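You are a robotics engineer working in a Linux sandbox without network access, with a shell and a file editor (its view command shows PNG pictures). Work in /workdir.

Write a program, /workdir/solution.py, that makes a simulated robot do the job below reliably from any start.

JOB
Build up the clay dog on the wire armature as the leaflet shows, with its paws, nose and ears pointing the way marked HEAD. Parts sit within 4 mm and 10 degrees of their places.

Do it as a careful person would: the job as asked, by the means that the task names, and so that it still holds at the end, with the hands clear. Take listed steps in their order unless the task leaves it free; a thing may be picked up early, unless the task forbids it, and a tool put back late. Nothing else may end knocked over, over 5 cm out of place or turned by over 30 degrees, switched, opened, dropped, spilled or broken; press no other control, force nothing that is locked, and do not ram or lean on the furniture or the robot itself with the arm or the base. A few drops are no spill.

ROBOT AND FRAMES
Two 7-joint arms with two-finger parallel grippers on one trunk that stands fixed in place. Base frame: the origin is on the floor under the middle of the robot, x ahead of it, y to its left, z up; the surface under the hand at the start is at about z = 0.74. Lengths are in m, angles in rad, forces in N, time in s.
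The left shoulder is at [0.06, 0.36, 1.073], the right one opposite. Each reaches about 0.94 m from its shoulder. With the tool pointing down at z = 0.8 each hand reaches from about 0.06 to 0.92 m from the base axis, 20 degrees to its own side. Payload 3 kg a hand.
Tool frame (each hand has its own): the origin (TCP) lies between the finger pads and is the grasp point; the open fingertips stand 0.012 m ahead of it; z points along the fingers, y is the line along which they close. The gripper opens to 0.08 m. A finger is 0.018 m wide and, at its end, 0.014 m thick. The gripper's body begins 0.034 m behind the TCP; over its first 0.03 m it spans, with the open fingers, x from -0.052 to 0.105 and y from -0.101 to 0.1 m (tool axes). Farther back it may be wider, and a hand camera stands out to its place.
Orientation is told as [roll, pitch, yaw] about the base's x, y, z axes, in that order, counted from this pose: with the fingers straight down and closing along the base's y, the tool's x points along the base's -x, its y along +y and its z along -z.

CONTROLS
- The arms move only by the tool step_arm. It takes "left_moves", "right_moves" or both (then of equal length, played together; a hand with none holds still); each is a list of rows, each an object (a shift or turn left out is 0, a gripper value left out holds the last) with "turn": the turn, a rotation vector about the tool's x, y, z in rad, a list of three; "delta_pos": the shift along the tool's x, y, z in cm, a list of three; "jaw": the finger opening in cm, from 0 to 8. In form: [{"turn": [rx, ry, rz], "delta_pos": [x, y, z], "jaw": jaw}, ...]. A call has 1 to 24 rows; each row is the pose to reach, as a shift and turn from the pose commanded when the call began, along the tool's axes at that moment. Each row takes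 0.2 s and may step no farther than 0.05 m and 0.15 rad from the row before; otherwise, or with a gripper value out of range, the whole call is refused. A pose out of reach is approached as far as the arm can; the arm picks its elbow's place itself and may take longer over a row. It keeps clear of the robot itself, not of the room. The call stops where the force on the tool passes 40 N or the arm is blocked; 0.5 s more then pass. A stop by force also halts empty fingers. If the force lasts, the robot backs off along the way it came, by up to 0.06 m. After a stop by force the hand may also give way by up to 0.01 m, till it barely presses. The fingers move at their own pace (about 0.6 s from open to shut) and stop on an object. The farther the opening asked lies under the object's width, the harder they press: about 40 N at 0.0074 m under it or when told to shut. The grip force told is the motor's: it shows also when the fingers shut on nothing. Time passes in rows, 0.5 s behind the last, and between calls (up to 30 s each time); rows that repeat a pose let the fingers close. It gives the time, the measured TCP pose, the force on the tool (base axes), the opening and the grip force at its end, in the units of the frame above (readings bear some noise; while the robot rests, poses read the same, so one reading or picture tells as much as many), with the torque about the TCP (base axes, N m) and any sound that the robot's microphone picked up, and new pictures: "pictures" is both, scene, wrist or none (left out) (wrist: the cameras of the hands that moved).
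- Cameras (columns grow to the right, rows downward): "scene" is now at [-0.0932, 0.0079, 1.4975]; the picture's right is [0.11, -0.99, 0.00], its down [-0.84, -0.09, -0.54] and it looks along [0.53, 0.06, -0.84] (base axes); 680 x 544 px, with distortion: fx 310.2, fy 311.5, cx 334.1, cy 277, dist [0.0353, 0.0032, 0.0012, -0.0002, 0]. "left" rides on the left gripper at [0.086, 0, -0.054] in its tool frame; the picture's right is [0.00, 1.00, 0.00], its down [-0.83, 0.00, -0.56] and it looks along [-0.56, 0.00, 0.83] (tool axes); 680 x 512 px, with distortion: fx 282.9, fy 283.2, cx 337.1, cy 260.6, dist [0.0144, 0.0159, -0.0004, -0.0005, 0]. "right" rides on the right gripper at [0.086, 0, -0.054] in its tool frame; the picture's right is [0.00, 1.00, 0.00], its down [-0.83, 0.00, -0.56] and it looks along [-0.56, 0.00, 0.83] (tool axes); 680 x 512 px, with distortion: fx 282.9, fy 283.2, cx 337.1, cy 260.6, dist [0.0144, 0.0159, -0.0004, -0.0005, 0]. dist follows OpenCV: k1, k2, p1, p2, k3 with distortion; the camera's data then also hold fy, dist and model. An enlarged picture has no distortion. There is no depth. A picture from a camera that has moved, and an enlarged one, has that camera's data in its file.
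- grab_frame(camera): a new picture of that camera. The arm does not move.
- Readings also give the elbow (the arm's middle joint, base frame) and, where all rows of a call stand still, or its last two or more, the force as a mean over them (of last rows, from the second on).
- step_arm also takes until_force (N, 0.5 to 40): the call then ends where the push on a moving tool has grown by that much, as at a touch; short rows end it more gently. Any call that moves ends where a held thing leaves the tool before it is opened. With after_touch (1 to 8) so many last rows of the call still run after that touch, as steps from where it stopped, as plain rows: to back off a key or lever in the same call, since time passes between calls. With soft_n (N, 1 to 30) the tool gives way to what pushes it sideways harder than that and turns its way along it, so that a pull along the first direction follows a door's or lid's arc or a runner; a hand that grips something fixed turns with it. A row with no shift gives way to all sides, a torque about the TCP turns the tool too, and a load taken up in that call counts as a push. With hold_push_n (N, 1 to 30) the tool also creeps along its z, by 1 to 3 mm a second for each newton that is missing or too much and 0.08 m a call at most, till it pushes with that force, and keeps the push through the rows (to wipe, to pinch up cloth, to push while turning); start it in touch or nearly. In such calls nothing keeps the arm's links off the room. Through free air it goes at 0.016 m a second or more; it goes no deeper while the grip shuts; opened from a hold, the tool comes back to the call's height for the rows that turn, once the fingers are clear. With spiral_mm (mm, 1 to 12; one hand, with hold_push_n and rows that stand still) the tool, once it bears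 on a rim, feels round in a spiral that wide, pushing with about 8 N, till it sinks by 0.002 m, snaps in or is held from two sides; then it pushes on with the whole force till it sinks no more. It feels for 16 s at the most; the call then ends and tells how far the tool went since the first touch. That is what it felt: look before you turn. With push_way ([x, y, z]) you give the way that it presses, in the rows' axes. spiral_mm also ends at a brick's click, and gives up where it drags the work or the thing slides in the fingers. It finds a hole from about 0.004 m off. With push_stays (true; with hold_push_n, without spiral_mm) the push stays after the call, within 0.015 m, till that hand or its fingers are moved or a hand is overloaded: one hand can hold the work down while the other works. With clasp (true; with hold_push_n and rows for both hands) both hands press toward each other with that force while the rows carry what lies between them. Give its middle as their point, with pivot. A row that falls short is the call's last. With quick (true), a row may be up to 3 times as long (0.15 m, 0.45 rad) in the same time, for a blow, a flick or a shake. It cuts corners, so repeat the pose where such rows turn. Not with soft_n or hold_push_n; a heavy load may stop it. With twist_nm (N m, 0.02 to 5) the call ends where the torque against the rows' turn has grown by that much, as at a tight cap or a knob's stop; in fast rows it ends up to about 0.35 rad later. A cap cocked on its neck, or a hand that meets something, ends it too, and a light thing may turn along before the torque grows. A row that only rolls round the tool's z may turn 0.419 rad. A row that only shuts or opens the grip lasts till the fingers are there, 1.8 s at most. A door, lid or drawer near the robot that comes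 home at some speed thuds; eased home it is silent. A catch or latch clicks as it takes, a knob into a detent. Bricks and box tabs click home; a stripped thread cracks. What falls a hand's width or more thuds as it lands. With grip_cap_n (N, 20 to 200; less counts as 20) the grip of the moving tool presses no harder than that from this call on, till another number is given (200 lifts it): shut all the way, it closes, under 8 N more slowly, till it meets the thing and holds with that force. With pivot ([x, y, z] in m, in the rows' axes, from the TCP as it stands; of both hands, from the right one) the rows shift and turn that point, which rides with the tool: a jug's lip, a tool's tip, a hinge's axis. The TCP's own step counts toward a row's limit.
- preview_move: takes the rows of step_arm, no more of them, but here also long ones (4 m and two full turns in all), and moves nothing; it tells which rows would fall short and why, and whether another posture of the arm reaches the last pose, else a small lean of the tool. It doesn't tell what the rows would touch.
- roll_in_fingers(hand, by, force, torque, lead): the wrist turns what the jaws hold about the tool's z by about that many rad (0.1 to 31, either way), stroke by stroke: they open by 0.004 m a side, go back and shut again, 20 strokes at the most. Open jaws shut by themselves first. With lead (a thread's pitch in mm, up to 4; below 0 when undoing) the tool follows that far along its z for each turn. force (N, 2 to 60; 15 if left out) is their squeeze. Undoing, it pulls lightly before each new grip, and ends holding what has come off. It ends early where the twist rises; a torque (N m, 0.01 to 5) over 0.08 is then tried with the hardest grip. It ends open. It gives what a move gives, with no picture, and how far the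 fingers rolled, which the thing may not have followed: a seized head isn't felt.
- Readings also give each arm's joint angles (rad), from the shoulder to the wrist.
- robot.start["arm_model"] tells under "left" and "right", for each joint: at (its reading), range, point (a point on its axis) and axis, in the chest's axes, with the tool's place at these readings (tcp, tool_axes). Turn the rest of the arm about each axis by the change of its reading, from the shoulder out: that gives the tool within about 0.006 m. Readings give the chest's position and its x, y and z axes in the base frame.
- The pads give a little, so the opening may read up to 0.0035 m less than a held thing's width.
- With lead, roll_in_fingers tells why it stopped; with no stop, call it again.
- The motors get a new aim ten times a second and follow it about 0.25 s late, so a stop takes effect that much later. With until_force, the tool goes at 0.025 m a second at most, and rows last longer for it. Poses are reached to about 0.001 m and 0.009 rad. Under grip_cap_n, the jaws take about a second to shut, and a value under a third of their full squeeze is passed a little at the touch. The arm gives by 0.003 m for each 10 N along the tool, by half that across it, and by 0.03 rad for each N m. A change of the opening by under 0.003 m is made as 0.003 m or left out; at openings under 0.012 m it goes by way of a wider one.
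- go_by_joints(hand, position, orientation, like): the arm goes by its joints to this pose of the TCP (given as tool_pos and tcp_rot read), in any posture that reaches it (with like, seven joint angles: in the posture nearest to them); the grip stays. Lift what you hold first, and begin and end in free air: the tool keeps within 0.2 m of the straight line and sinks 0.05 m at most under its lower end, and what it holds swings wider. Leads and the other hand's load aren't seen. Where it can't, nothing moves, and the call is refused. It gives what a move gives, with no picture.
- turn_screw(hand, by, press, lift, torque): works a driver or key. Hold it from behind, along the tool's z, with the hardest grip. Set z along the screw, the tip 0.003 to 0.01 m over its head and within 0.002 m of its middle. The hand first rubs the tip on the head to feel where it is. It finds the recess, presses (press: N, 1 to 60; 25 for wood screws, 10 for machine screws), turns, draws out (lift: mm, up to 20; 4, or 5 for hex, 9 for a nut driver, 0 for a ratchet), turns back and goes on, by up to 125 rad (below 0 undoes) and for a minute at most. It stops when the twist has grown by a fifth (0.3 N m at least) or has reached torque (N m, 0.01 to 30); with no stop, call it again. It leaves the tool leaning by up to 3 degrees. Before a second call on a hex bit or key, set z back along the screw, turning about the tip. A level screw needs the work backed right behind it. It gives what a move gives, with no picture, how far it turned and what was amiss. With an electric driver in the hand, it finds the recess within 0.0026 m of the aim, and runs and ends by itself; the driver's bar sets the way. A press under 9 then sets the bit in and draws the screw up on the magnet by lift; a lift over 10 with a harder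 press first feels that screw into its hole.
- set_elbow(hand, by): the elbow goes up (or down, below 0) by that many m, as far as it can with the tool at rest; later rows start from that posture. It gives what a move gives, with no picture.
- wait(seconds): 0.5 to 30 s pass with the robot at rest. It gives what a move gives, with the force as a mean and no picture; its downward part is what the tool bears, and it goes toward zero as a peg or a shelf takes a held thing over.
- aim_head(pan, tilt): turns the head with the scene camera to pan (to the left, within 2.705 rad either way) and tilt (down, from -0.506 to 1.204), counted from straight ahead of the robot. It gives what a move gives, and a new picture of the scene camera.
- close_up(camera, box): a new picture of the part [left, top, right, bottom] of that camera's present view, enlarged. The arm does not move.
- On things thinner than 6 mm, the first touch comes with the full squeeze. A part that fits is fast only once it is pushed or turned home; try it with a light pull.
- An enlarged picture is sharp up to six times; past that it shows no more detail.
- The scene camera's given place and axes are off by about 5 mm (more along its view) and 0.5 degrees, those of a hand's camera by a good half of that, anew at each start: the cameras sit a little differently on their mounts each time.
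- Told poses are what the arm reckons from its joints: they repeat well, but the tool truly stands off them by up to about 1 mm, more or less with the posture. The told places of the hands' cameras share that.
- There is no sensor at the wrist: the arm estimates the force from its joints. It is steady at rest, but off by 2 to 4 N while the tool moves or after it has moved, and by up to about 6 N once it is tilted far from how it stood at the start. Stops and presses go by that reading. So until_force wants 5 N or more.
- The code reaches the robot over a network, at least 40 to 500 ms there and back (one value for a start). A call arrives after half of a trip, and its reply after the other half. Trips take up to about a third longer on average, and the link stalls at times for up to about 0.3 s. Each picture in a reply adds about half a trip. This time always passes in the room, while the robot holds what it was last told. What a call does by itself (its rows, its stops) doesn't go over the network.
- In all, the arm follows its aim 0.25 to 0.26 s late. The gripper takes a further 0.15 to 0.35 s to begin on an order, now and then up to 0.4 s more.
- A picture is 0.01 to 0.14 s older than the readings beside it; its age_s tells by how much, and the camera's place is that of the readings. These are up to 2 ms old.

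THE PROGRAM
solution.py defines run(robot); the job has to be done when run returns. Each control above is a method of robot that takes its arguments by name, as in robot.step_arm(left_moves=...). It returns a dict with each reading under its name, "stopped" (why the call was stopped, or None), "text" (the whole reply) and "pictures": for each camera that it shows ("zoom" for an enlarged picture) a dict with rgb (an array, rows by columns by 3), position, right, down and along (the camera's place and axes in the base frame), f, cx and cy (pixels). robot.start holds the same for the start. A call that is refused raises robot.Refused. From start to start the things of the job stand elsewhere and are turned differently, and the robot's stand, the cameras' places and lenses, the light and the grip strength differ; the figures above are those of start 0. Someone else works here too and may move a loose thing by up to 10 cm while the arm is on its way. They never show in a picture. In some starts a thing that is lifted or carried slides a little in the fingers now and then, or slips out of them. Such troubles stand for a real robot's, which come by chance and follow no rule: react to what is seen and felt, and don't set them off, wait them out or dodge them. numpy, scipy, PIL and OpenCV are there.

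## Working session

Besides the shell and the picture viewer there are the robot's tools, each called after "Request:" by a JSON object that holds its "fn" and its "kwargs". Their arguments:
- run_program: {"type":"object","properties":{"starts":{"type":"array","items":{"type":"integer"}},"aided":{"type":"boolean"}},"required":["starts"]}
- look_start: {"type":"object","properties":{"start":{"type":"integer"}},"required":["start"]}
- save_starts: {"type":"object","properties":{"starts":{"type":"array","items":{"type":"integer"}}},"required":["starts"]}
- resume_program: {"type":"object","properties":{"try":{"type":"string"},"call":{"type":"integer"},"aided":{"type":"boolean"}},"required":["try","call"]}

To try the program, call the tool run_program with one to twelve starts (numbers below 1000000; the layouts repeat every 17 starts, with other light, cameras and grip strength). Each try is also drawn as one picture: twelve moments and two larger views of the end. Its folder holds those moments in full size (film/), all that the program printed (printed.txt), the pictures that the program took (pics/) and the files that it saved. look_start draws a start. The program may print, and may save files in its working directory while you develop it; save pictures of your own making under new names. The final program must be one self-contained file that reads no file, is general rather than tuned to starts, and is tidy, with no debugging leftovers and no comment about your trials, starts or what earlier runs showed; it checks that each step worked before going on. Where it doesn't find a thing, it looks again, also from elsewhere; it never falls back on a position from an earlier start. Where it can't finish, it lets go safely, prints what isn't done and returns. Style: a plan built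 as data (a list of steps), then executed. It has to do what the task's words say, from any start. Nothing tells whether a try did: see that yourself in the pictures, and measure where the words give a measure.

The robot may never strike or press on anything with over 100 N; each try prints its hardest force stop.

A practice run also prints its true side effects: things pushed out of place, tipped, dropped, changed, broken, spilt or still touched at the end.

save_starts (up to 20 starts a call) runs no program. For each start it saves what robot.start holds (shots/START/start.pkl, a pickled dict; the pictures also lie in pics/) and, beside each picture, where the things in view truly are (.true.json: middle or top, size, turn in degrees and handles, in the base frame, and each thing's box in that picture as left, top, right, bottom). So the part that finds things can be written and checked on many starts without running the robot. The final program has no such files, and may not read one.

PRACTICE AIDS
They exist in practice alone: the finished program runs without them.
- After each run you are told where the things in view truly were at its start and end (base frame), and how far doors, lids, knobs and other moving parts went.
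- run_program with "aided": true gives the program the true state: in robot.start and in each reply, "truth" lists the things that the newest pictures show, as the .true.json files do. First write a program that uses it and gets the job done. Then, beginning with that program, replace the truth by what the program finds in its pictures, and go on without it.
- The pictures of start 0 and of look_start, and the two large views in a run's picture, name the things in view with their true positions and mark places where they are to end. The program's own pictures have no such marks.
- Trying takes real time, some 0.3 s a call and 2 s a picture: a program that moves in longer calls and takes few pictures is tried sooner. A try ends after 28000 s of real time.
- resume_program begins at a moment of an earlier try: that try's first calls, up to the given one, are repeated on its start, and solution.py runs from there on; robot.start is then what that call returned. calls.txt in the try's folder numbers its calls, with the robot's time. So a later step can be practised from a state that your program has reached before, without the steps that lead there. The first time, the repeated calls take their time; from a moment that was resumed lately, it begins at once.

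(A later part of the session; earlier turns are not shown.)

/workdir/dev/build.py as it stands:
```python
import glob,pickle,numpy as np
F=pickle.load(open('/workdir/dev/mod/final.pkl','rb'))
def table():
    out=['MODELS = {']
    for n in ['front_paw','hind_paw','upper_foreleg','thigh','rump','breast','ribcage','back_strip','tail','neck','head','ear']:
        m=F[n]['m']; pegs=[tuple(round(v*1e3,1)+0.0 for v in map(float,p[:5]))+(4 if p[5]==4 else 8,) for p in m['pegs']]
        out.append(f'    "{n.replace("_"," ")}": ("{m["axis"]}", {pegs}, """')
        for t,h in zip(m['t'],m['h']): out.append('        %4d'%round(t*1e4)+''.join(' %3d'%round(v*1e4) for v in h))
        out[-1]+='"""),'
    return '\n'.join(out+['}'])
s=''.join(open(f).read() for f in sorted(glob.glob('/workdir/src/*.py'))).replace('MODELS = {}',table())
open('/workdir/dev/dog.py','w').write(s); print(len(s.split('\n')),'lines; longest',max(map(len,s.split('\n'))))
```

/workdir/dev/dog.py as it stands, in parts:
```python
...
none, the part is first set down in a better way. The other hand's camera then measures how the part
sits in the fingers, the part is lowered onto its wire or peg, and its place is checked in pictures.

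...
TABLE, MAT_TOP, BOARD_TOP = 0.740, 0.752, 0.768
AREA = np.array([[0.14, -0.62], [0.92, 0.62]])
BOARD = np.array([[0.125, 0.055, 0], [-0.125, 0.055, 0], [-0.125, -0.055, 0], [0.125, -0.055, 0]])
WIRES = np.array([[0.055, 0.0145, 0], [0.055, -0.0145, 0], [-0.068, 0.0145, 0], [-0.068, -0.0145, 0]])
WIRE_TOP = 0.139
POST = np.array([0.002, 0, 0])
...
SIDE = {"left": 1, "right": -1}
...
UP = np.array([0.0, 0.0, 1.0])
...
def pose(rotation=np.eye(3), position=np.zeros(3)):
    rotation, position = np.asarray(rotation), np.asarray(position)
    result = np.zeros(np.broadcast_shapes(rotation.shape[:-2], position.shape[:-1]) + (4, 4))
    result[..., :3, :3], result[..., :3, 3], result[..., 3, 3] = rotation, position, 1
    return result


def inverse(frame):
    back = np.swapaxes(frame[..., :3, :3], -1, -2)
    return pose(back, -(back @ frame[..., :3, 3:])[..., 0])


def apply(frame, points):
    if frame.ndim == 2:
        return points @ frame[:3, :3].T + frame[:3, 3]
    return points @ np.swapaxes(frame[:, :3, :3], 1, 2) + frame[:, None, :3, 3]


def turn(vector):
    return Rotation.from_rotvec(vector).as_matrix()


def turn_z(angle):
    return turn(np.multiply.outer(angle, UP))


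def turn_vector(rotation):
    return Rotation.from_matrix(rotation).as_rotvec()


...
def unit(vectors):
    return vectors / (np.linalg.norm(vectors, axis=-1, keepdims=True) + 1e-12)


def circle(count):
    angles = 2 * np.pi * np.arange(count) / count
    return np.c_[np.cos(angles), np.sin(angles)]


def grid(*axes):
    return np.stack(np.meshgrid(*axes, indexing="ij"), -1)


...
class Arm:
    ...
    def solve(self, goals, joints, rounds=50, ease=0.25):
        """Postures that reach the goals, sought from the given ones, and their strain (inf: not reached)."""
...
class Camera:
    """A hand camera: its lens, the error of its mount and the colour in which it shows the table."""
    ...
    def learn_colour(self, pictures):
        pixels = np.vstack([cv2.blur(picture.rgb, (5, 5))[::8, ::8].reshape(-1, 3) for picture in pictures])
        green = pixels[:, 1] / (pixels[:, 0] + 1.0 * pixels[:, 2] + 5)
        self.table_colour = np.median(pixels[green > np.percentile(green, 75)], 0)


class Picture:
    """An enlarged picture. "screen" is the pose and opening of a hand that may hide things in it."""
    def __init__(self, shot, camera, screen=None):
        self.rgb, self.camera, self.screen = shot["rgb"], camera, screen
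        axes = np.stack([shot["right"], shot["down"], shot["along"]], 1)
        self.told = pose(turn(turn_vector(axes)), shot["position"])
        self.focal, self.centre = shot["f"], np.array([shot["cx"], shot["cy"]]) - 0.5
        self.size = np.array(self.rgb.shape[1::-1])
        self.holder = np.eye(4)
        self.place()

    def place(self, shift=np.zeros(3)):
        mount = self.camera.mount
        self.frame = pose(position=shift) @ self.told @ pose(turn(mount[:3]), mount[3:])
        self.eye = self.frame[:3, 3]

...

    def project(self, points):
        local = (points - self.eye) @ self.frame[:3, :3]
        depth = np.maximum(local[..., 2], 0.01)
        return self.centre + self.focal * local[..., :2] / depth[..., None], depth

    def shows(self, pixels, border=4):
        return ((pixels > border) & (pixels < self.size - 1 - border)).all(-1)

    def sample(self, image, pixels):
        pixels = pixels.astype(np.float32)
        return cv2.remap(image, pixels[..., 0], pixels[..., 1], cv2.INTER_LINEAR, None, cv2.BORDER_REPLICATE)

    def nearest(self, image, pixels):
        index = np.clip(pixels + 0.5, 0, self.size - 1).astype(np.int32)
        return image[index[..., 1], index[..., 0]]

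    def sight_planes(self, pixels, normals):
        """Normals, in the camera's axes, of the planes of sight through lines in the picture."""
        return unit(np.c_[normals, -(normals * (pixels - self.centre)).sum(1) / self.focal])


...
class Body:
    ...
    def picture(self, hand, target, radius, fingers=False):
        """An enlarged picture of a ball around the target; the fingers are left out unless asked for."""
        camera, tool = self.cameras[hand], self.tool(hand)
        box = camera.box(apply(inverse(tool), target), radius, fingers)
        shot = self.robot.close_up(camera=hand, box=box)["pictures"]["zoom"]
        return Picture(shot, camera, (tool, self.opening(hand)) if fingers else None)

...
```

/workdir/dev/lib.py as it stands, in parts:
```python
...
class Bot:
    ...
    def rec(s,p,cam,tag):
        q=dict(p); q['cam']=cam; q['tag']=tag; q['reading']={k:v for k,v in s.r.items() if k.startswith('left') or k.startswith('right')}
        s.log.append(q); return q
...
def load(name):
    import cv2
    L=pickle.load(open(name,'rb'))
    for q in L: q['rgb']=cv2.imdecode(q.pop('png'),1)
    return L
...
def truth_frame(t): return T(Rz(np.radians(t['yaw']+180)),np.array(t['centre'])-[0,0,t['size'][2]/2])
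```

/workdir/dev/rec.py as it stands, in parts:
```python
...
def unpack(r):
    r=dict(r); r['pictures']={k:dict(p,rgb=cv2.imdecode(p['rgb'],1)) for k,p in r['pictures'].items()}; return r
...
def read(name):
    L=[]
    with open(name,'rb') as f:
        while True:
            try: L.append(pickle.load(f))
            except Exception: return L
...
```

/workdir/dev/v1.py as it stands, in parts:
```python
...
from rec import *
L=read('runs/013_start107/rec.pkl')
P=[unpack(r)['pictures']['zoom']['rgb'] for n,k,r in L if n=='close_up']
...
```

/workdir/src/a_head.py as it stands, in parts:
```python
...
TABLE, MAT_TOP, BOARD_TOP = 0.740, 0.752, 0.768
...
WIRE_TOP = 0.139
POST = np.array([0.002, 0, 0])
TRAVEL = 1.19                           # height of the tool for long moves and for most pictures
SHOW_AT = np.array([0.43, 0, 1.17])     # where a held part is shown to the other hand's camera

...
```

```bash
cd /workdir && cat > src/c_shape.py <<'E'


# ------------------------------------------------------------------------------------------ shapes

# The parts, each a stack of convex slices along an axis, with pegs (x, y, bottom, top, radius in mm,
# and sides). A row holds a slice's level and how far it reaches in 24 directions, in 0.1 mm.
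MODELS = {}


def loft(levels, reach, axis="z"):
    """The corners of each slice, and the normals of the faces below, between and above the slices."""
    count = reach.shape[1]
    ways = circle(count)
    lines = np.linalg.inv(np.stack([ways, np.roll(ways, -1, 0)], 1))
    flat = (lines @ np.stack([reach, np.roll(reach, -1, 1)], -1)[..., None])[..., 0]
    corners = np.dstack([flat, np.tile(levels[:, None], count)])
    slopes = -np.diff(reach, axis=0) / np.diff(levels)[:, None]
    walls = unit(np.dstack([np.tile(ways, (len(slopes), 1, 1)), slopes]))
    normals = np.concatenate([np.tile(-UP, (1, count, 1)), walls, np.tile(UP, (1, count, 1))])
    order = [2, 0, 1] if axis == "x" else [0, 1, 2]
    return corners[..., order], normals[..., order]


class Shape:
    """The mesh of a part, with points on its skin and its centre of mass."""

    def __init__(self, name):
        axis, pegs, table = MODELS[name]
        rows = np.array(table.split(), float).reshape(-1, 25) / 1e4
        lofts = [loft(rows[:, 0], rows[:, 1:], axis)]
        for x, y, bottom, top, radius, sides in pegs:
            reach = np.tile(radius + circle(sides) @ [x, y], (2, 1))
            lofts.append(loft(np.array([bottom, top]) / 1e3, reach / 1e3))
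        self.name, self.bands = name, []
        edges, faces, quads, quad_normals, first = [], [], [], [], 0
        for corners, normals in lofts:
            index = first + np.arange(corners.size // 3).reshape(corners.shape[:2])
            first += index.size
            self.bands += [index[level:level + 2].ravel() for level in range(len(index) - 1)]
            edges += [np.dstack([index[:-1], index[1:]]), np.dstack([np.roll(index, 1, 1), index])]
            faces += [np.dstack([normals[1:-1], np.roll(normals[1:-1], -1, 1)]),
                      np.dstack([normals[:-1], normals[1:]])]
            rings = np.pad(corners, ((1, 1), (0, 0), (0, 0)), "edge")
            rings[[0, -1]] = rings[[0, -1]].mean(1, keepdims=True)
            before = np.roll(rings, 1, 1)
            quads.append(np.stack([before[:-1], rings[:-1], rings[1:], before[1:]], 2).reshape(-1, 4, 3))
            quad_normals.append(normals.reshape(-1, 3))
        self.vertices = np.vstack([corners.reshape(-1, 3) for corners, _ in lofts])
        self.edges = np.vstack([pairs.reshape(-1, 2) for pairs in edges])
        self.faces = np.vstack([pairs.reshape(-1, 2, 3) for pairs in faces])
        quads = np.vstack(quads)
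        u, v = grid(np.linspace(0, 1, 12), np.linspace(0, 1, 14)).reshape(-1, 2).T
        skin = (np.c_[(1 - u) * (1 - v), u * (1 - v), u * v, (1 - u) * v] @ quads).reshape(-1, 3)
        kept = thinned(skin, 0.0015)
        self.skin, self.normals = skin[kept], np.vstack(quad_normals)[kept // len(u)]
        triangles = np.vstack([quads[:, :3], quads[:, [0, 2, 3]]])
        volumes = np.linalg.det(triangles) / 6
        self.volume, self.centre = volumes.sum(), volumes @ triangles.sum(1) / 4 / volumes.sum()
        self.radius = np.linalg.norm(self.vertices - self.centre, axis=1).max()
        self.hull = self.vertices[ConvexHull(self.vertices).vertices] - self.centre
        ways = grid(*[np.arange(-15, 16, dtype=np.float32)] * 3)
        self.tips = self.hull[np.stack([(sheet @ self.hull.T).argmax(-1) for sheet in ways])]

    def farthest(self, ways):
        """The points that lie farthest out in these directions, counted from the centre."""
        index = (15 * ways + 15.5).astype(np.int8)
        return self.tips[index[..., 0], index[..., 1], index[..., 2]]

    @cached_property
    def rests(self):
        """The rotations in which the part rests firmly on a table, the most upright first."""
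        ups = np.vstack([-ConvexHull(self.hull).equations[:, :3], sphere(1500)])
        heights = -(ups @ self.hull.T).min(1)
        lowest = [up for up, height in zip(ups, heights) if height <= heights[ups @ up > 0.975].min()]
        lowest = np.array(lowest)[thinned(np.array(lowest) + 0.1, 0.2)]
        return righting(lowest[np.argsort(-lowest[:, 2])])

    def outline(self, picture, frame, spacing=0.0012):
        """Points along the outline in a picture: their places, their pixels and the outward normals."""
        sight = apply(inverse(frame), picture.eye) - self.vertices[self.edges[:, 0]]
        sides = (self.faces @ sight[..., None])[..., 0]
        rim = np.flatnonzero(sides.prod(1) < 0)
        corners, depth = picture.project(apply(frame, self.vertices))
        scale = picture.focal / depth.mean()
        runs = corners[self.edges[rim, 1]] - corners[self.edges[rim, 0]]
        lengths = np.r_[0, np.cumsum(np.linalg.norm(runs, axis=1))] / scale
        spots = np.arange(spacing / 2, lengths[-1], spacing)
        which, share = np.divmod(np.interp(spots, lengths, np.arange(len(lengths))), 1)
        edge, runs = rim[which.astype(int)], unit(runs[which.astype(int)])
        start, end = self.vertices[self.edges[edge].T]
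        points = apply(frame, start + share[:, None] * (end - start))
        pixels, normals = picture.project(points)[0], runs[:, ::-1] * [1, -1]
        outward = unit((np.abs(sides[edge, ::-1, None]) * self.faces[edge]).sum(1)) @ frame[:3, :3].T
        normals *= np.sign(((picture.project(points + 1e-4 * outward)[0] - pixels) * normals).sum(1))[:, None]
        zoom = 1 / (0.00025 * scale)
        origin = corners.min(0) - 6 / zoom
        canvas = np.zeros(((corners.max(0) - origin) * zoom + 7).astype(int)[::-1], np.uint8)
        self.draw(canvas, (corners - origin) * zoom)
        column, row = np.round((pixels - origin) * zoom + 2 * normals).astype(int).T
        outer = canvas[row, column] == 0
        return points[outer], pixels[outer], normals[outer]

    def draw(self, canvas, corners):
        corners = np.round(np.clip(corners, -1e4, 1e4) * 16).astype(np.int32)
        for band in self.bands:
            cv2.fillConvexPoly(canvas, cv2.convexHull(corners[band]), 1, shift=4)


class Part:
    """A clay part and where it is."""

    def __init__(self, shape, frame, match=1.0):
        self.shape, self.frame, self.match = shape, frame, match
        self.centre, self.skin = apply(frame, shape.centre), apply(frame, shape.skin)
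E
python3 - <<'E'
s=open('/workdir/src/a_head.py').read()
s=s.replace('''def grid(*axes):
    return np.stack(np.meshgrid(*axes, indexing="ij"), -1)
''','''def sphere(count):
    """Directions spread evenly, the first one straight up."""
    heights, angles = np.linspace(1, -1, count), 2.39996 * np.arange(count)
    return np.c_[np.sqrt(1 - heights ** 2)[:, None] * np.c_[np.cos(angles), np.sin(angles)], heights]


def righting(ways):
    """The least rotations that make these directions point up."""
    axes = unit(np.cross(ways, UP) + [1e-9, 0, 0])
    return turn(unit(axes) * np.arccos(np.clip(ways[..., 2:], -1, 1)))


def grid(*axes):
    return np.stack(np.meshgrid(*axes, indexing="ij"), -1)


def thinned(points, spacing):
    """Indices of one point in each cube of that size."""
    return np.unique(np.floor(points / spacing).astype(int) @ [1 << 40, 1 << 20, 1], return_index=True)[1]
''').replace("turn(unit(axes) *","turn(axes *").replace("(np.linalg.norm(vectors, axis=-1, keepdims=True) + 1e-12)","(np.linalg.norm(vectors, axis=-1, keepdims=True) + 1e-15)")
open('/workdir/src/a_head.py','w').write(s)
E
python3 dev/build.py; cat > dev/v2.py <<'E'
import sys,time; sys.path.insert(0,'/workdir/dev')
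from dog import *
np.set_printoptions(precision=2,suppress=True,linewidth=200)
for n in MODELS:
    t=time.time(); s=Shape(n); R=s.rests
    print(n,len(s.skin),len(s.hull),'vol %.1f'%(s.volume*1e6),s.centre*1e3,'r %.0f'%(s.radius*1e3),np.ptp(s.vertices,axis=0)*1e3,'%.2fs'%(time.time()-t)); print('   ',' '.join(str(r[2]) for r in R))
E
python3 dev/v2.py
```

```text
728 lines; longest 118
front paw 1876 114 vol 11.0 [ 1.38  0.1  22.76] r 30 [28.2  17.52 51.2 ] 0.02s
    [0. 0. 1.] [ 0.01 -1.   -0.  ] [ 0.26  0.97 -0.01] [ 0.01  1.   -0.02] [ 0.5  -0.87 -0.03] [-0.49 -0.86 -0.15] [-0.85  0.5  -0.18] [-0.98 -0.01 -0.19] [-0.67 -0.71 -0.19] [ 0.  0. -1.]
hind paw 2055 110 vol 13.1 [-0.94  0.02 26.25] r 31 [34.55 18.4  53.3 ] 0.02s
    [0. 0. 1.] [0.49 0.87 0.05] [ 0.26 -0.97  0.03] [ 0.01  1.   -0.01] [-0.85 -0.49 -0.17] [-0.98 -0.   -0.18] [ 0.  0. -1.]
upper foreleg 2150 144 vol 17.2 [-0.54 -0.08 27.43] r 29 [31.3  23.14 47.5 ] 0.02s
    [0. 0. 1.] [ 0.5  -0.86  0.12] [0.32 0.94 0.1 ] [-0.5   0.86  0.07] [-0.49 -0.87  0.04] [ 0.  0. -1.]
thigh 2633 125 vol 23.7 [ 4.85  0.26 28.98] r 33 [41.6 24.5 49.3] 0.02s
    [0. 0. 1.] [-0.25 -0.95  0.18] [-0.26  0.96  0.14] [0.99 0.   0.11] [ 0.96 -0.26  0.11] [0.17 0.98 0.11] [ 0.33 -0.94  0.09] [ 0.  0. -1.]
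rump 4931 188 vol 91.6 [ 2.    0.06 22.35] r 41 [57.  51.3 61. ] 0.02s
    [0. 0. 1.] [ 0.92 -0.    0.38] [ 0.27 -0.96 -0.03] [ 0.26  0.96 -0.06] [-0.26 -0.96 -0.08] [-1.   -0.   -0.08] [-0.26  0.96 -0.09] [-0.37 -0.   -0.93]
breast 5849 181 vol 119.4 [ 0.65 -0.11 25.1 ] r 47 [65.22 52.6  71.2 ] 0.02s
    [0. 0. 1.] [-0.26  0.97 -0.03] [ 1.    0.   -0.08] [-0.08 -0.99 -0.09] [ 0.    0.98 -0.19] [ 0.57  0.   -0.82]
ribcage 5009 177 vol 131.2 [-5.5   0.23 31.25] r 47 [70.05 47.5  65.3 ] 0.02s
    [0. 0. 1.] [0.24 0.88 0.41] [ 0.24 -0.9   0.36] [ 1.   -0.02  0.09] [-1.    0.    0.08] [-0.   -0.99 -0.12] [ 0.    0.99 -0.16]
back strip 3260 220 vol 26.8 [-0.01 -0.07  6.07] r 54 [107.4  26.9  14.8] 0.02s
    [-0.01 -0.01  1.  ] [-0.  1.  0.] [ 0.01 -0.09 -1.  ]
tail 1403 134 vol 7.0 [-3.68 -0.01 20.56] r 38 [22.4 16.4 58.6] 0.02s
    [0. 0. 1.] [ 0.94 -0.26  0.22] [ 0.51 -0.86  0.04] [0.4  0.92 0.02] [ 0.26 -0.96 -0.06] [ 0.03 -0.99 -0.11] [-0.26  0.96 -0.14] [-0.49 -0.85 -0.17] [-0.85 -0.49 -0.21] [-0.98  0.   -0.22]
neck 3576 113 vol 42.1 [ 4.27  0.04 20.58] r 40 [45.85 33.9  59.6 ] 0.02s
    [0. 0. 1.] [-0.86  0.49  0.12] [-0.75 -0.66  0.05] [-0.55  0.84 -0.03] [ 0.19  0.98 -0.1 ] [ 0.25 -0.96 -0.12] [ 0.97  0.   -0.26]
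head 3557 176 vol 38.3 [ 9.42 -0.14 13.42] r 42 [69.4  36.57 37.77] 0.02s
    [ 0. -0.  1.] [-0.24 -0.83  0.5 ] [-0.25  0.84  0.48] [-0.24 -0.97 -0.1 ] [-0.24  0.96 -0.15] [-0.32  0.82 -0.46] [ 0.81 -0.01 -0.58] [-0.39 -0.36 -0.85] [-0.38  0.33 -0.86] [-0.35  0.   -0.94]
ear 671 149 vol 3.0 [-0.87  0.06 10.08] r 19 [15.2 14.8 29. ] 0.02s
    [0. 0. 1.] [1.   0.   0.08] [ 0.87 -0.5   0.  ] [ 0.71 -0.71 -0.04] [-0.71  0.71 -0.07] [ 0.5  -0.86 -0.08] [ 0.7  0.7 -0.1] [ 0.5   0.86 -0.13] [-0.47 -0.84 -0.27] [-0.9  -0.23 -0.37]
```

```bash
cd /workdir && python3 - <<'E'
s=open('src/d_picture.py').read()
a=s.index('    @cached_property\n    def colour'); b=s.index('    def project')
s=s[:a]+'''    @cached_property
    def clay(self):
        """Above zero on clay, brass and wood, below it on all else."""
        red, _, blue = self.camera.table_colour
        image = self.rgb[..., 0] - np.float32(2 * red / blue) * self.rgb[..., 2]
        return cv2.GaussianBlur(image, (0, 0), 0.8)

    @cached_property
    def ground(self):
        """1 on the table, 2 on a mat, else 0."""
        red, green, blue = cv2.split(cv2.blur(self.rgb, (5, 5)) / np.float32(self.camera.table_colour))
        table = (red < 1.22 * green) & (blue < 1.2 * green) & (green > 0.15)
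        usual = np.median(green[table]) if table.mean() > 0.02 else 1
        return np.where(table, 1, 2 * ((blue > 0.85 * red) & (green < 1.25 * usual))).astype(np.uint8)

    @cached_property
    def gap(self):
        """The distance in pixels to the rim of what may be clay, below zero within it."""
        mask = ((self.clay > 2) | (self.blind & (self.ground != 1))).astype(np.uint8)
        return cv2.distanceTransform(1 - mask, cv2.DIST_L2, 3) - cv2.distanceTransform(mask, cv2.DIST_L2, 3)

    def cover(self, points, spacing):
        """Marks as blind what these points, which stand for something solid, may hide."""
        pixels, depth = self.project(points)
        canvas, shown = self.blind.astype(np.uint8), self.shows(pixels, -30) & (depth > 0.05)
        for pixel, radius in zip(pixels[shown].astype(int), spacing * self.focal / depth[shown]):
            cv2.circle(canvas, pixel.tolist(), int(radius) + 1, 1, -1)
        self.blind = canvas > 0

'''+s[b:]
s=s.replace("        self.holder = np.eye(4)\n","        self.holder, self.blind = np.eye(4), np.zeros(self.rgb.shape[:2], bool)\n")
open('src/d_picture.py','w').write(s)
E
cat > src/e_armature.py <<'E'


# ---------------------------------------------------------------------------------------- armature

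def peaks(scores):
    """For each row the place of its top, to a fraction of a column, and its height (0: at an end)."""
    rows, top = np.arange(len(scores)), np.clip(scores.argmax(1), 1, scores.shape[1] - 2)
    before, height, after = scores[rows, top - 1], scores[rows, top], scores[rows, top + 1]
    shift = np.clip(0.5 * (before - after) / np.minimum(before - 2 * height + after, -1e-6), -1, 1)
    return top + shift, height * (height >= np.maximum(before, after))


def share_of_views(pictures, points, test):
    """For each point the share of the pictures showing it in which test(picture) holds there."""
    passed, shown = np.zeros((2,) + points.shape[:-1])
    for picture in pictures:
        pixels = picture.project(points)[0]
        visible = picture.shows(pixels)
        shown += visible
        passed += visible & picture.nearest(test(picture), pixels)
    return passed / np.maximum(shown, 2)


def find_board(pictures):
    """The rough pose of the board, or None."""
    cells = grid(*map(np.arange, *AREA, [0.004] * 2), [BOARD_TOP])[:, :, 0]
    wood = share_of_views(pictures, cells, lambda picture: picture.clay > 2)
    best, board = 0.45, None
    for angle in np.radians(np.arange(0, 180, 3)):
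        beyond = (np.abs(grid(*[np.arange(-42, 43) * 0.004] * 2) @ turn_z(angle)[:2, :2]) - BOARD[0, :2]).max(2)
        inside, around = beyond < 0, (beyond > 0) & (beyond < 0.015)
        score = cv2.filter2D(wood, -1, inside / inside.sum() - 0.5 * around / around.sum())
        if score.max() > best:
            best, board = score.max(), pose(turn_z(angle), cells[np.unravel_index(score.argmax(), score.shape)])
    return board


def armature_lines(picture, frame, reach, with_wires):
    """Points on the board's far edges and on the wires, with the planes of sight where they are seen."""
    offsets = np.arange(-reach - 0.003, reach + 0.0031, 0.0002)
    eye, found = apply(inverse(frame), picture.eye), [np.zeros((0, 6))]
    lines = [(end, start, False) for start, end in zip(BOARD, np.roll(BOARD, -1, 0))
             if np.cross(end - start, eye - start)[2] > 0]
    lines += [(foot, foot + WIRE_TOP * UP, True) for foot in WIRES if with_wires]
    for start, end, is_wire in lines:
        points = np.linspace(start, end, 36)[1:-1]
        pixels, depth = picture.project(apply(frame, points))
        normals = unit(np.gradient(pixels, axis=0))[:, ::-1] * [1, -1]
        steps = normals * (picture.focal / depth)[:, None]
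        spots = pixels[:, None] + offsets[:, None] * steps[:, None]
        usable = picture.shows(spots).all(1)
        if not usable.any():
            continue
        if is_wire:
            light = ndimage.gaussian_filter1d(picture.sample(picture.rgb, spots).max(2) + 0.0, 2.5)
            beside = np.minimum(light[:, :-30], light[:, 30:])
            scores = ndimage.uniform_filter1d((beside - light[:, 15:-15]) / (beside + 10), 11)
            for other, width in [(foot, 0.006) for foot in WIRES if (foot != start).any()] + [(POST, 0.018)]:
                usable &= np.abs((points - eye) @ unit(np.cross(other - eye, UP))) > width
        else:
            scores = -ndimage.gaussian_filter1d(picture.sample(picture.clay, spots), 2, order=1)[:, 15:-15] / 6
        column, strength = peaks(scores)
        seen = pixels + (0.0002 * column - reach)[:, None] * steps
        found.append(np.hstack([points, picture.sight_planes(seen, normals)])[usable & (strength > 0.3)])
    return np.hsplit(np.vstack(found), 2)


def fit_armature(pictures, frame, reaches=(0.012, 0.007, 0.004, 0.002, 0.002)):
    """Fits the armature's pose and the cameras' mounts. Gives the pose and the count of points that agree."""
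    cameras = list(dict.fromkeys(picture.camera for picture in pictures))
    state = np.concatenate([np.zeros(3)] + [camera.mount for camera in cameras] + [np.zeros(3)] * len(pictures))
    spread = np.r_[[1] * 3, np.tile(np.repeat([0.005, 0.003], 3), len(cameras)), [0.0005] * 3 * len(pictures)]
    mounts, shifts = state[3:3 + 6 * len(cameras)].reshape(-1, 6), state[3 + 6 * len(cameras):].reshape(-1, 3)
    for reach in reaches:
        lines = [armature_lines(picture, frame, reach, reach < 0.005) for picture in pictures]
        for softness in (reach / 2, reach / 5, reach / 8):
            hessian, gradient, agreeing = np.diag(spread ** -2.0), state / spread ** 2, 0
            for index, (picture, (points, planes)) in enumerate(zip(pictures, lines)):
                points, normals = apply(frame, points), planes @ picture.frame[:3, :3].T
                local = apply(inverse(picture.frame), points)
                errors, rates = (local * planes).sum(1), np.zeros((len(points), len(state)))
                mount, shift = 3 + 6 * cameras.index(picture.camera), 3 + mounts.size + 3 * index
                rates[:, :3] = np.c_[normals[:, :2], np.cross(points - frame[:3, 3], normals)[:, 2]]
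                rates[:, mount:mount + 6] = -np.c_[np.cross(local, planes), planes]
                rates[:, shift:shift + 3] = -normals
                weighted = rates.T / (1 + (errors / softness) ** 2) / 0.0004 ** 2
                hessian, gradient = hessian + weighted @ rates, gradient + weighted @ errors
                agreeing += (np.abs(errors) < 0.0005).sum()
            state -= np.linalg.solve(hessian, gradient)
            frame = pose(turn_z(state[2]) @ frame[:3, :3], frame[:3, 3] + [*state[:2], 0])
            state[:3] = 0
            for picture, shift in zip(pictures, shifts):
                picture.camera.mount = mounts[cameras.index(picture.camera)].copy()
                picture.place(shift)
    return frame, agreeing


def find_armature(pictures):
    """The armature's pose, or None. The hind wires stand farther from the middle than the front ones."""
    board = find_board(pictures)
    if board is None:
        return None
    board = fit_armature(pictures, board, (0.012, 0.007))[0]
    ways = [board, board @ pose(turn_z(np.pi))]
    wires = [sum((armature_lines(picture, way, 0.003, True)[0][:, 2] > 0).sum() for picture in pictures)
             for way in ways]
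    return fit_armature(pictures, ways[int(np.argmax(wires))], (0.004, 0.002, 0.002))[0]
E
cat > dev/off.py <<'E'
import sys,time,glob,pickle; sys.path.insert(0,'/workdir/dev')
from dog import *
from rec import *
import dog
np.set_printoptions(precision=2,suppress=True,linewidth=200)
FIN=pickle.load(open('/workdir/dev/mod/final.pkl','rb'))
import lib
def true_pose(t): return lib.truth_frame(t)@pose(position=FIN[t['name'][5:].replace(' ','_')]['origin'])
def six(M): return np.r_[np.degrees(turn_vector(M[:3,:3])),M[:3,3]*1e3].round(1).tolist()
def survey_pics(n):
    L=read(glob.glob(f'/workdir/runs/013_start{n}')[0]+'/rec.pkl'); st=unpack(L[0][2]); cams={h:Camera(st['pictures'][h]) for h in SIDE}
    P=[Picture(unpack(r)['pictures']['zoom'],cams[k['camera']]) for nm,k,r in L if nm=='close_up']
    for c in cams.values(): c.learn_colour([p for p in P if p.camera is c])
    return st,cams,P
STARTS=[102,105,107,110,112,113,116]
E
cat > dev/v3.py <<'E'
from off import *
for n in STARTS:
    st,cams,P=survey_pics(n); t=time.process_time()
    A=find_armature(P)
    board=A; ways = [board, board @ pose(turn_z(np.pi))]
    print(n,[c.table_colour for c in cams.values()],six(A),[sum((armature_lines(p, w, 0.003, True)[0][:, 2] > 0).sum() for p in P) for w in ways],[c.mount*1e3 for c in cams.values()],'%.1f'%(time.process_time()-t))
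    if n in(107,113):
        T=[cv2.resize(np.array([[255,255,255],[0,140,0],[40,40,160]],np.uint8)[p.ground]*(p.clay<=2)[...,None]+np.uint8([255,140,0])*(p.clay>2)[...,None],(340,256),interpolation=cv2.INTER_AREA) for p in P[:24]]
        cv2.imwrite(f'v/g{n}.png',np.vstack([np.hstack(T[i:i+6]) for i in range(0,24,6)])[...,::-1])
E
python3 dev/build.py; cd dev; sed -i "s#'v/#'/workdir/v/#" v3.py; python3 v3.py
```

```text
848 lines; longest 118
102 [array([51., 62., 50.]), array([64., 74., 58.])] [0.0, 0.0, 90.0, 500.0, -0.7, 768.0] [np.int64(1502), np.int64(44)] [array([ 4.45, -1.59,  2.58, -1.25,  1.03, -1.88]), array([-1.39,  1.58, -4.41, -2.54, -2.51,  0.92])] 1.2
105 [array([49., 56., 42.]), array([59., 66., 49.])] [0.0, 0.0, 89.9, 549.7, -50.6, 768.0] [np.int64(1394), np.int64(56)] [array([-2.48,  0.82,  1.56,  0.25,  0.01, -0.16]), array([-3.29,  3.95, -4.31, -1.27, -0.21,  4.97])] 1.4
107 [array([54., 64., 47.]), array([40., 51., 40.])] [0.0, 0.0, 90.0, 550.4, 100.6, 768.0] [np.int64(1336), np.int64(55)] [array([ 0.24, -2.47, -0.9 ,  0.23, -6.35,  5.63]), array([-1.03,  4.02,  2.14,  1.1 , -2.16, -1.56])] 1.4
110 [array([64., 72., 54.]), array([78., 89., 70.])] [0.0, 0.0, 90.0, 500.3, 51.2, 768.0] [np.int64(1399), np.int64(74)] [array([-0.64, -2.93, -5.04, -1.75, -1.99,  5.42]), array([-2.76, -1.28,  0.67, -0.86,  0.3 ,  6.96])] 1.4
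112 [array([53., 61., 44.]), array([67., 78., 57.])] [0.0, 0.0, 90.0, 549.3, -0.7, 768.0] [np.int64(1696), np.int64(8)] [array([ 6.89, -2.33,  2.02,  4.28,  1.02,  3.14]), array([ 0.66, -4.18, -0.34, -2.74, -3.89,  1.05])] 1.3
113 [array([66., 82., 65.]), array([77., 88., 70.])] [0.0, 0.0, 90.0, 648.5, 50.3, 768.0] [np.int64(878), np.int64(6)] [array([ 2.01, -1.79,  2.11, -0.1 , -1.6 ,  2.71]), array([-4.09, -1.1 ,  1.44,  1.5 , -5.22, -1.7 ])] 1.3
116 [array([48., 56., 43.]), array([62., 76., 62.])] [0.0, 0.0, 90.0, 549.4, 50.6, 768.0] [np.int64(1392), np.int64(45)] [array([ 3.42, -0.89,  2.68, -2.68, -1.43,  1.26]), array([ 0.15,  2.76, -1.26,  1.01,  0.76,  0.72])] 1.4
```

View /workdir/v/g107.png

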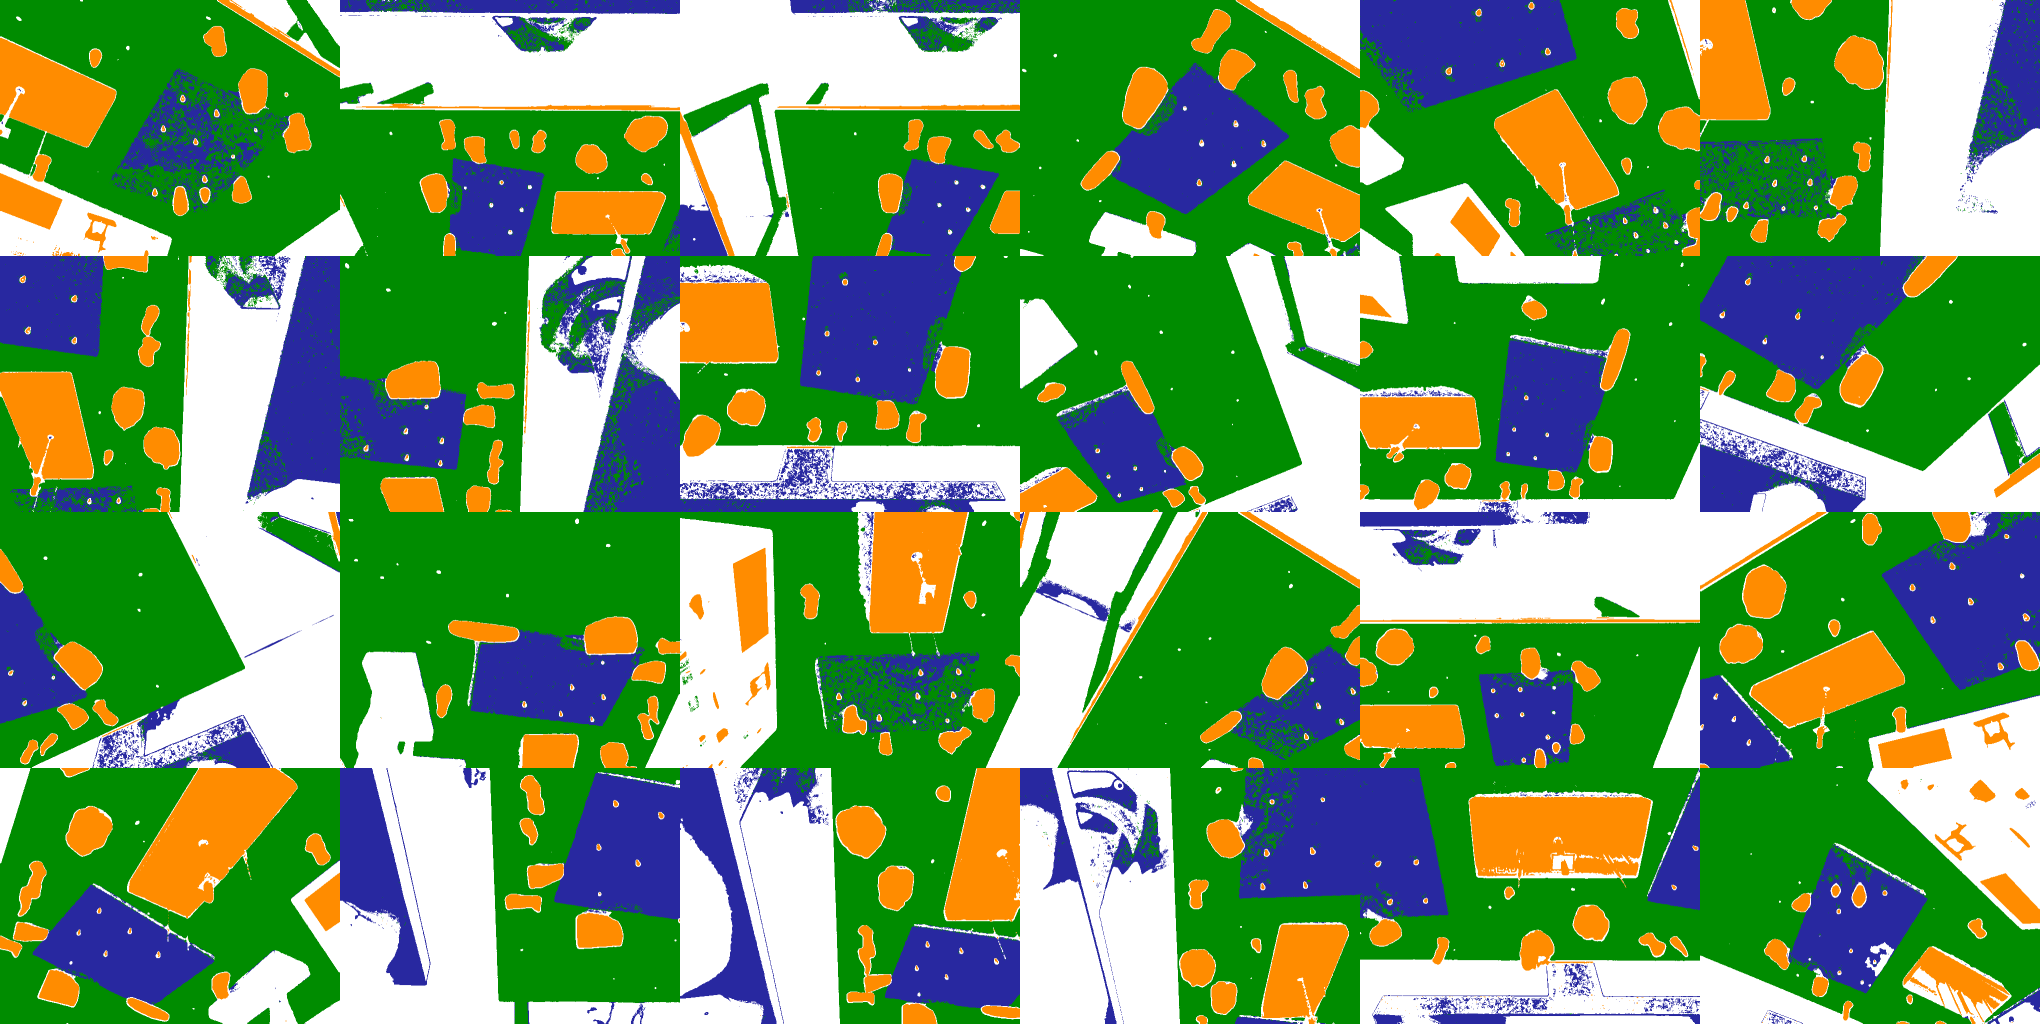

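```bash
cd /workdir/dev && cat > v4.py <<'E'
from off import *
for n in STARTS:
    st,cams,P=survey_pics(n); A=find_armature(P)
    cells=grid(*map(np.arange,*AREA,[.004]*2),[MAT_TOP])[:,:,0]
    m=share_of_views(P,cells,lambda p:p.ground==2)>.5; m=cv2.erode(m.astype(np.uint8),np.ones((5,5)))>0; m&=cells[...,0]>.25
    g=share_of_views(P,cells,lambda p:p.ground==1)>.95; g=cv2.erode(g.astype(np.uint8),np.ones((9,9)))>0
    for c in cams.values():
      out=''
      for M in (g,m):
        v=[]
        for p in P:
            if p.camera is not c: continue
            u=p.project(cells[M])[0]; u=u[p.shows(u)]; x=p.nearest(cv2.blur(p.rgb,(5,5)),u)/c.table_colour; v.append(np.c_[(x[:,0]+x[:,2])/2/x[:,1],x[:,2]/x[:,0],x[:,1]])
        v=np.vstack(v); out+=' | '+' '.join(str(np.percentile(v[:,k],[3,50,97])) for k in range(3))
      print(n,out)
E
python3 v4.py
```

```text
102  | [0.96 1.01 1.06] [0.95 1.02 1.08] [0.79 1.11 2.19] | [1.16 1.2  1.22] [0.55 1.06 1.09] [0.73 1.03 1.6 ]
102  | [0.98 1.02 1.07] [0.89 1.01 1.05] [0.66 1.14 1.68] | [1.18 1.21 1.23] [0.94 1.02 1.05] [0.57 0.78 1.15]
105  | [0.95 1.   1.05] [0.92 0.99 1.04] [0.75 1.07 1.75] | [1.18 1.2  1.22] [1.01 1.04 1.07] [0.75 1.04 1.29]
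105  | [0.96 1.   1.05] [0.92 1.   1.05] [0.7  1.05 1.56] | [1.18 1.2  1.21] [1.01 1.04 1.07] [0.67 0.91 1.14]
107  | [0.99 1.04 1.09] [0.94 1.02 1.07] [0.8  1.3  1.91] | [1.2  1.22 1.24] [1.01 1.06 1.08] [0.7  0.94 1.3 ]
107  | [0.95 1.02 1.07] [0.9  1.   1.04] [0.63 1.25 1.67] | [1.17 1.2  1.23] [0.97 1.04 1.07] [0.53 0.78 1.06]
110  | [0.98 1.01 1.06] [0.94 1.01 1.05] [0.81 1.15 1.74] | [1.17 1.19 1.21] [1.02 1.04 1.06] [0.69 0.88 1.18]
110  | [0.97 1.01 1.05] [0.92 1.   1.02] [0.72 1.16 1.55] | [1.16 1.17 1.19] [0.97 1.02 1.04] [0.4  0.67 0.79]
112  | [0.96 1.01 1.06] [0.92 1.   1.05] [0.79 1.05 1.79] | [1.17 1.2  1.23] [1.01 1.04 1.07] [0.79 0.95 1.26]
112  | [0.96 1.01 1.06] [0.92 1.01 1.05] [0.69 1.15 1.58] | [1.17 1.19 1.21] [1.01 1.03 1.06] [0.65 0.9  1.05]
113  | [0.97 1.01 1.06] [0.96 1.02 1.04] [0.8  1.16 1.74] | [1.18 1.19 1.21] [1.04 1.05 1.07] [1.02 1.12 1.28]
113  | [0.96 1.   1.04] [0.94 1.01 1.04] [0.72 1.09 1.41] | [1.16 1.17 1.19] [1.02 1.04 1.06] [0.78 0.86 1.03]
116  | [0.97 1.02 1.07] [0.94 1.01 1.06] [0.79 1.11 1.77] | [1.19 1.21 1.23] [1.01 1.04 1.07] [0.7  0.93 1.25]
116  | [0.97 1.02 1.06] [0.92 1.   1.01] [0.71 1.29 1.59] | [1.16 1.19 1.21] [1.   1.02 1.04] [0.62 0.83 1.07]
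```

```bash
cd /workdir && python3 - <<'E'
s=open('src/d_picture.py').read()
a=s.index('        table = (red < 1.22'); b=s.index('    @cached_property\n    def gap')
s=s[:a]+'''        grey = (red + blue) / (2 * green + 0.01)
        mat = (grey < 1.3) & (blue > 0.93 * red) & (green < 1.7)
        return np.where(grey < 1.12, 1, 2 * mat).astype(np.uint8) * (green > 0.25)

'''+s[b:]
open('src/d_picture.py','w').write(s)
E
cat > src/f_scene.py <<'E'


# ------------------------------------------------------------------------------------------- scene

class Relief:
    """A map of heights in cells of 1 mm. What lies outside the area counts as the table's height."""

    def __init__(self, heights=None):
        size = np.round(1000 * (AREA[1] - AREA[0])).astype(int)
        self.heights = np.full(size, TABLE, np.float32) if heights is None else heights

    def cells(self, points):
        index = (1000 * (points[..., :2] - AREA[0]) + 0.5).astype(np.int32)
        return index[..., 0].clip(0, len(self.heights) - 1), index[..., 1].clip(0, self.heights.shape[1] - 1)

    def at(self, points):
        return self.heights[self.cells(points)]

    def add(self, *clouds):
        result = Relief(self.heights.copy())
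        for points in clouds:
            np.maximum.at(result.heights, self.cells(points), points[:, 2].astype(np.float32))
        return result

    def fill(self, corners, height):
        cv2.fillConvexPoly(self.heights, np.stack(self.cells(corners)[::-1], 1), height)

    def widened(self, margin):
        cells = int(margin * 1000 + 0.5)
        disc = np.linalg.norm(grid(*[np.arange(-cells, cells + 1)] * 2), axis=2) <= margin * 1000 + 0.01
        return Relief(cv2.dilate(self.heights, disc.astype(np.uint8)))


def armature_points():
    """The wires, and the post with its plate."""
    wires = WIRES[:, None] + np.outer(np.arange(0, WIRE_TOP + 0.001, 0.001), UP)
    wires = wires[:, :, None] + np.c_[0.001 * circle(6), np.zeros(6)]
    blocks = [grid(*map(np.arange, low, high, [0.001] * 3)) + POST for low, high in POST_BLOCKS]
    return np.vstack([points.reshape(-1, 3) for points in [wires] + blocks])


def map_ground(pictures, armature):
    """The heights of table, mats and board, and the table's outline."""
    cells = grid(*map(np.arange, *AREA, [0.002] * 2), [TABLE])[:, :, 0]
    table = ndimage.binary_opening(share_of_views(pictures, cells, lambda picture: picture.ground == 1) > 0.7,
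                                   iterations=5)
    outline = cv2.convexHull(cells[table][:, :2].astype(np.float32))
    cells[..., 2] = MAT_TOP
    mats = share_of_views(pictures, cells, lambda picture: picture.ground == 2) > 0.5
    labels, count = ndimage.label(ndimage.binary_opening(mats, iterations=3))
    ground = Relief()
    for label in range(1, count + 1):
        box = cv2.minAreaRect(cells[labels == label][:, :2].astype(np.float32))
        if min(box[1]) > 0.06 and cv2.pointPolygonTest(outline, box[0], False) > 0:
            ground.fill(cv2.boxPoints((box[0], (box[1][0] + 0.002, box[1][1] + 0.002), box[2])), MAT_TOP)
    ground.fill(apply(armature, BOARD), BOARD_TOP)
    return ground, outline


def map_tall_things(pictures, outline):
    """Points that fill the pale things on the table: what no picture has seen through."""
    cubes = grid(*map(np.arange, *AREA, [0.008] * 2), np.arange(MAT_TOP + 0.002, 1.1, 0.008))
    ground = share_of_views(pictures, cubes, lambda picture: picture.ground > 0)
    clay = share_of_views(pictures, cubes, lambda picture: picture.clay > 2)
    solid = (ground < 0.12) & (clay < 0.6)
    on_table = np.zeros(solid.shape[:2], np.uint8)
    cv2.fillConvexPoly(on_table, ((outline[:, 0] - AREA[0]) / 0.008)[:, ::-1].astype(np.int32), 1)
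    feet = ndimage.binary_opening(solid[..., 0] & ndimage.binary_erosion(on_table), iterations=2)
    labels = ndimage.label(solid & ndimage.binary_dilation(feet, iterations=6)[..., None])[0]
    return cubes[np.isin(labels, labels[..., 0][feet])]
E
python3 - <<'E'
s=open('/workdir/src/a_head.py').read()
s=s.replace("POST = np.array([0.002, 0, 0])\n","""POST = np.array([0.002, 0, 0])
POST_BLOCKS = [((-0.004, -0.004, 0), (0.0041, 0.0041, 0.1241)), ((-0.016, -0.012, 0.091), (0.016, 0.012, 0.0941))]
""")
open('/workdir/src/a_head.py','w').write(s)
E
python3 dev/build.py; cd dev; cat > v5.py <<'E'
from off import *
T=[]
for n in STARTS[:6]:
    st,cams,P=survey_pics(n); A=find_armature(P); t=time.process_time()
    G,out=map_ground(P,A); t1=time.process_time(); tall=map_tall_things(P,out); print(n,len(tall),out[:,0].min(0),out[:,0].max(0),t1-t,time.process_time()-t1)
    H=np.maximum(G.heights,Relief().add(tall).widened(.006).heights)
    im=cv2.applyColorMap((np.sqrt((H-.739)/.36)*255).astype(np.uint8),cv2.COLORMAP_TURBO)
    cv2.polylines(im,[((out[:,0]-AREA[0])*1000)[:,::-1].astype(np.int32)],True,(255,255,255),2)
    for t in st['truth']: cv2.circle(im,tuple(((np.array(t['centre'][:2])-AREA[0])*1000)[::-1].astype(int).tolist()),8,(255,255,255),-1)
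    T.append(cv2.resize(im[::-1,::-1],None,fx=.5,fy=.5,interpolation=cv2.INTER_AREA))
cv2.imwrite('/workdir/v/a.png',np.vstack([np.hstack(T[i:i+3]) for i in (0,3)]))
E
python3 v5.py
```

```text
919 lines; longest 118
102 61949 [ 0.26 -0.62] [0.92 0.62] 1.312874541 2.7370872860000004
105 51651 [ 0.31 -0.62] [0.92 0.6 ] 1.1185942980000005 2.7146768140000006
107 68066 [ 0.31 -0.55] [0.92 0.62] 1.1475490520000005 3.047765083
110 58769 [ 0.26 -0.6 ] [0.92 0.62] 1.2743541080000007 3.124326023000002
112 57092 [ 0.31 -0.62] [0.92 0.62] 1.282056789000002 2.8485398370000006
113 10658 [ 0.41 -0.6 ] [0.92 0.62] 1.149877387 2.867630432000002
```

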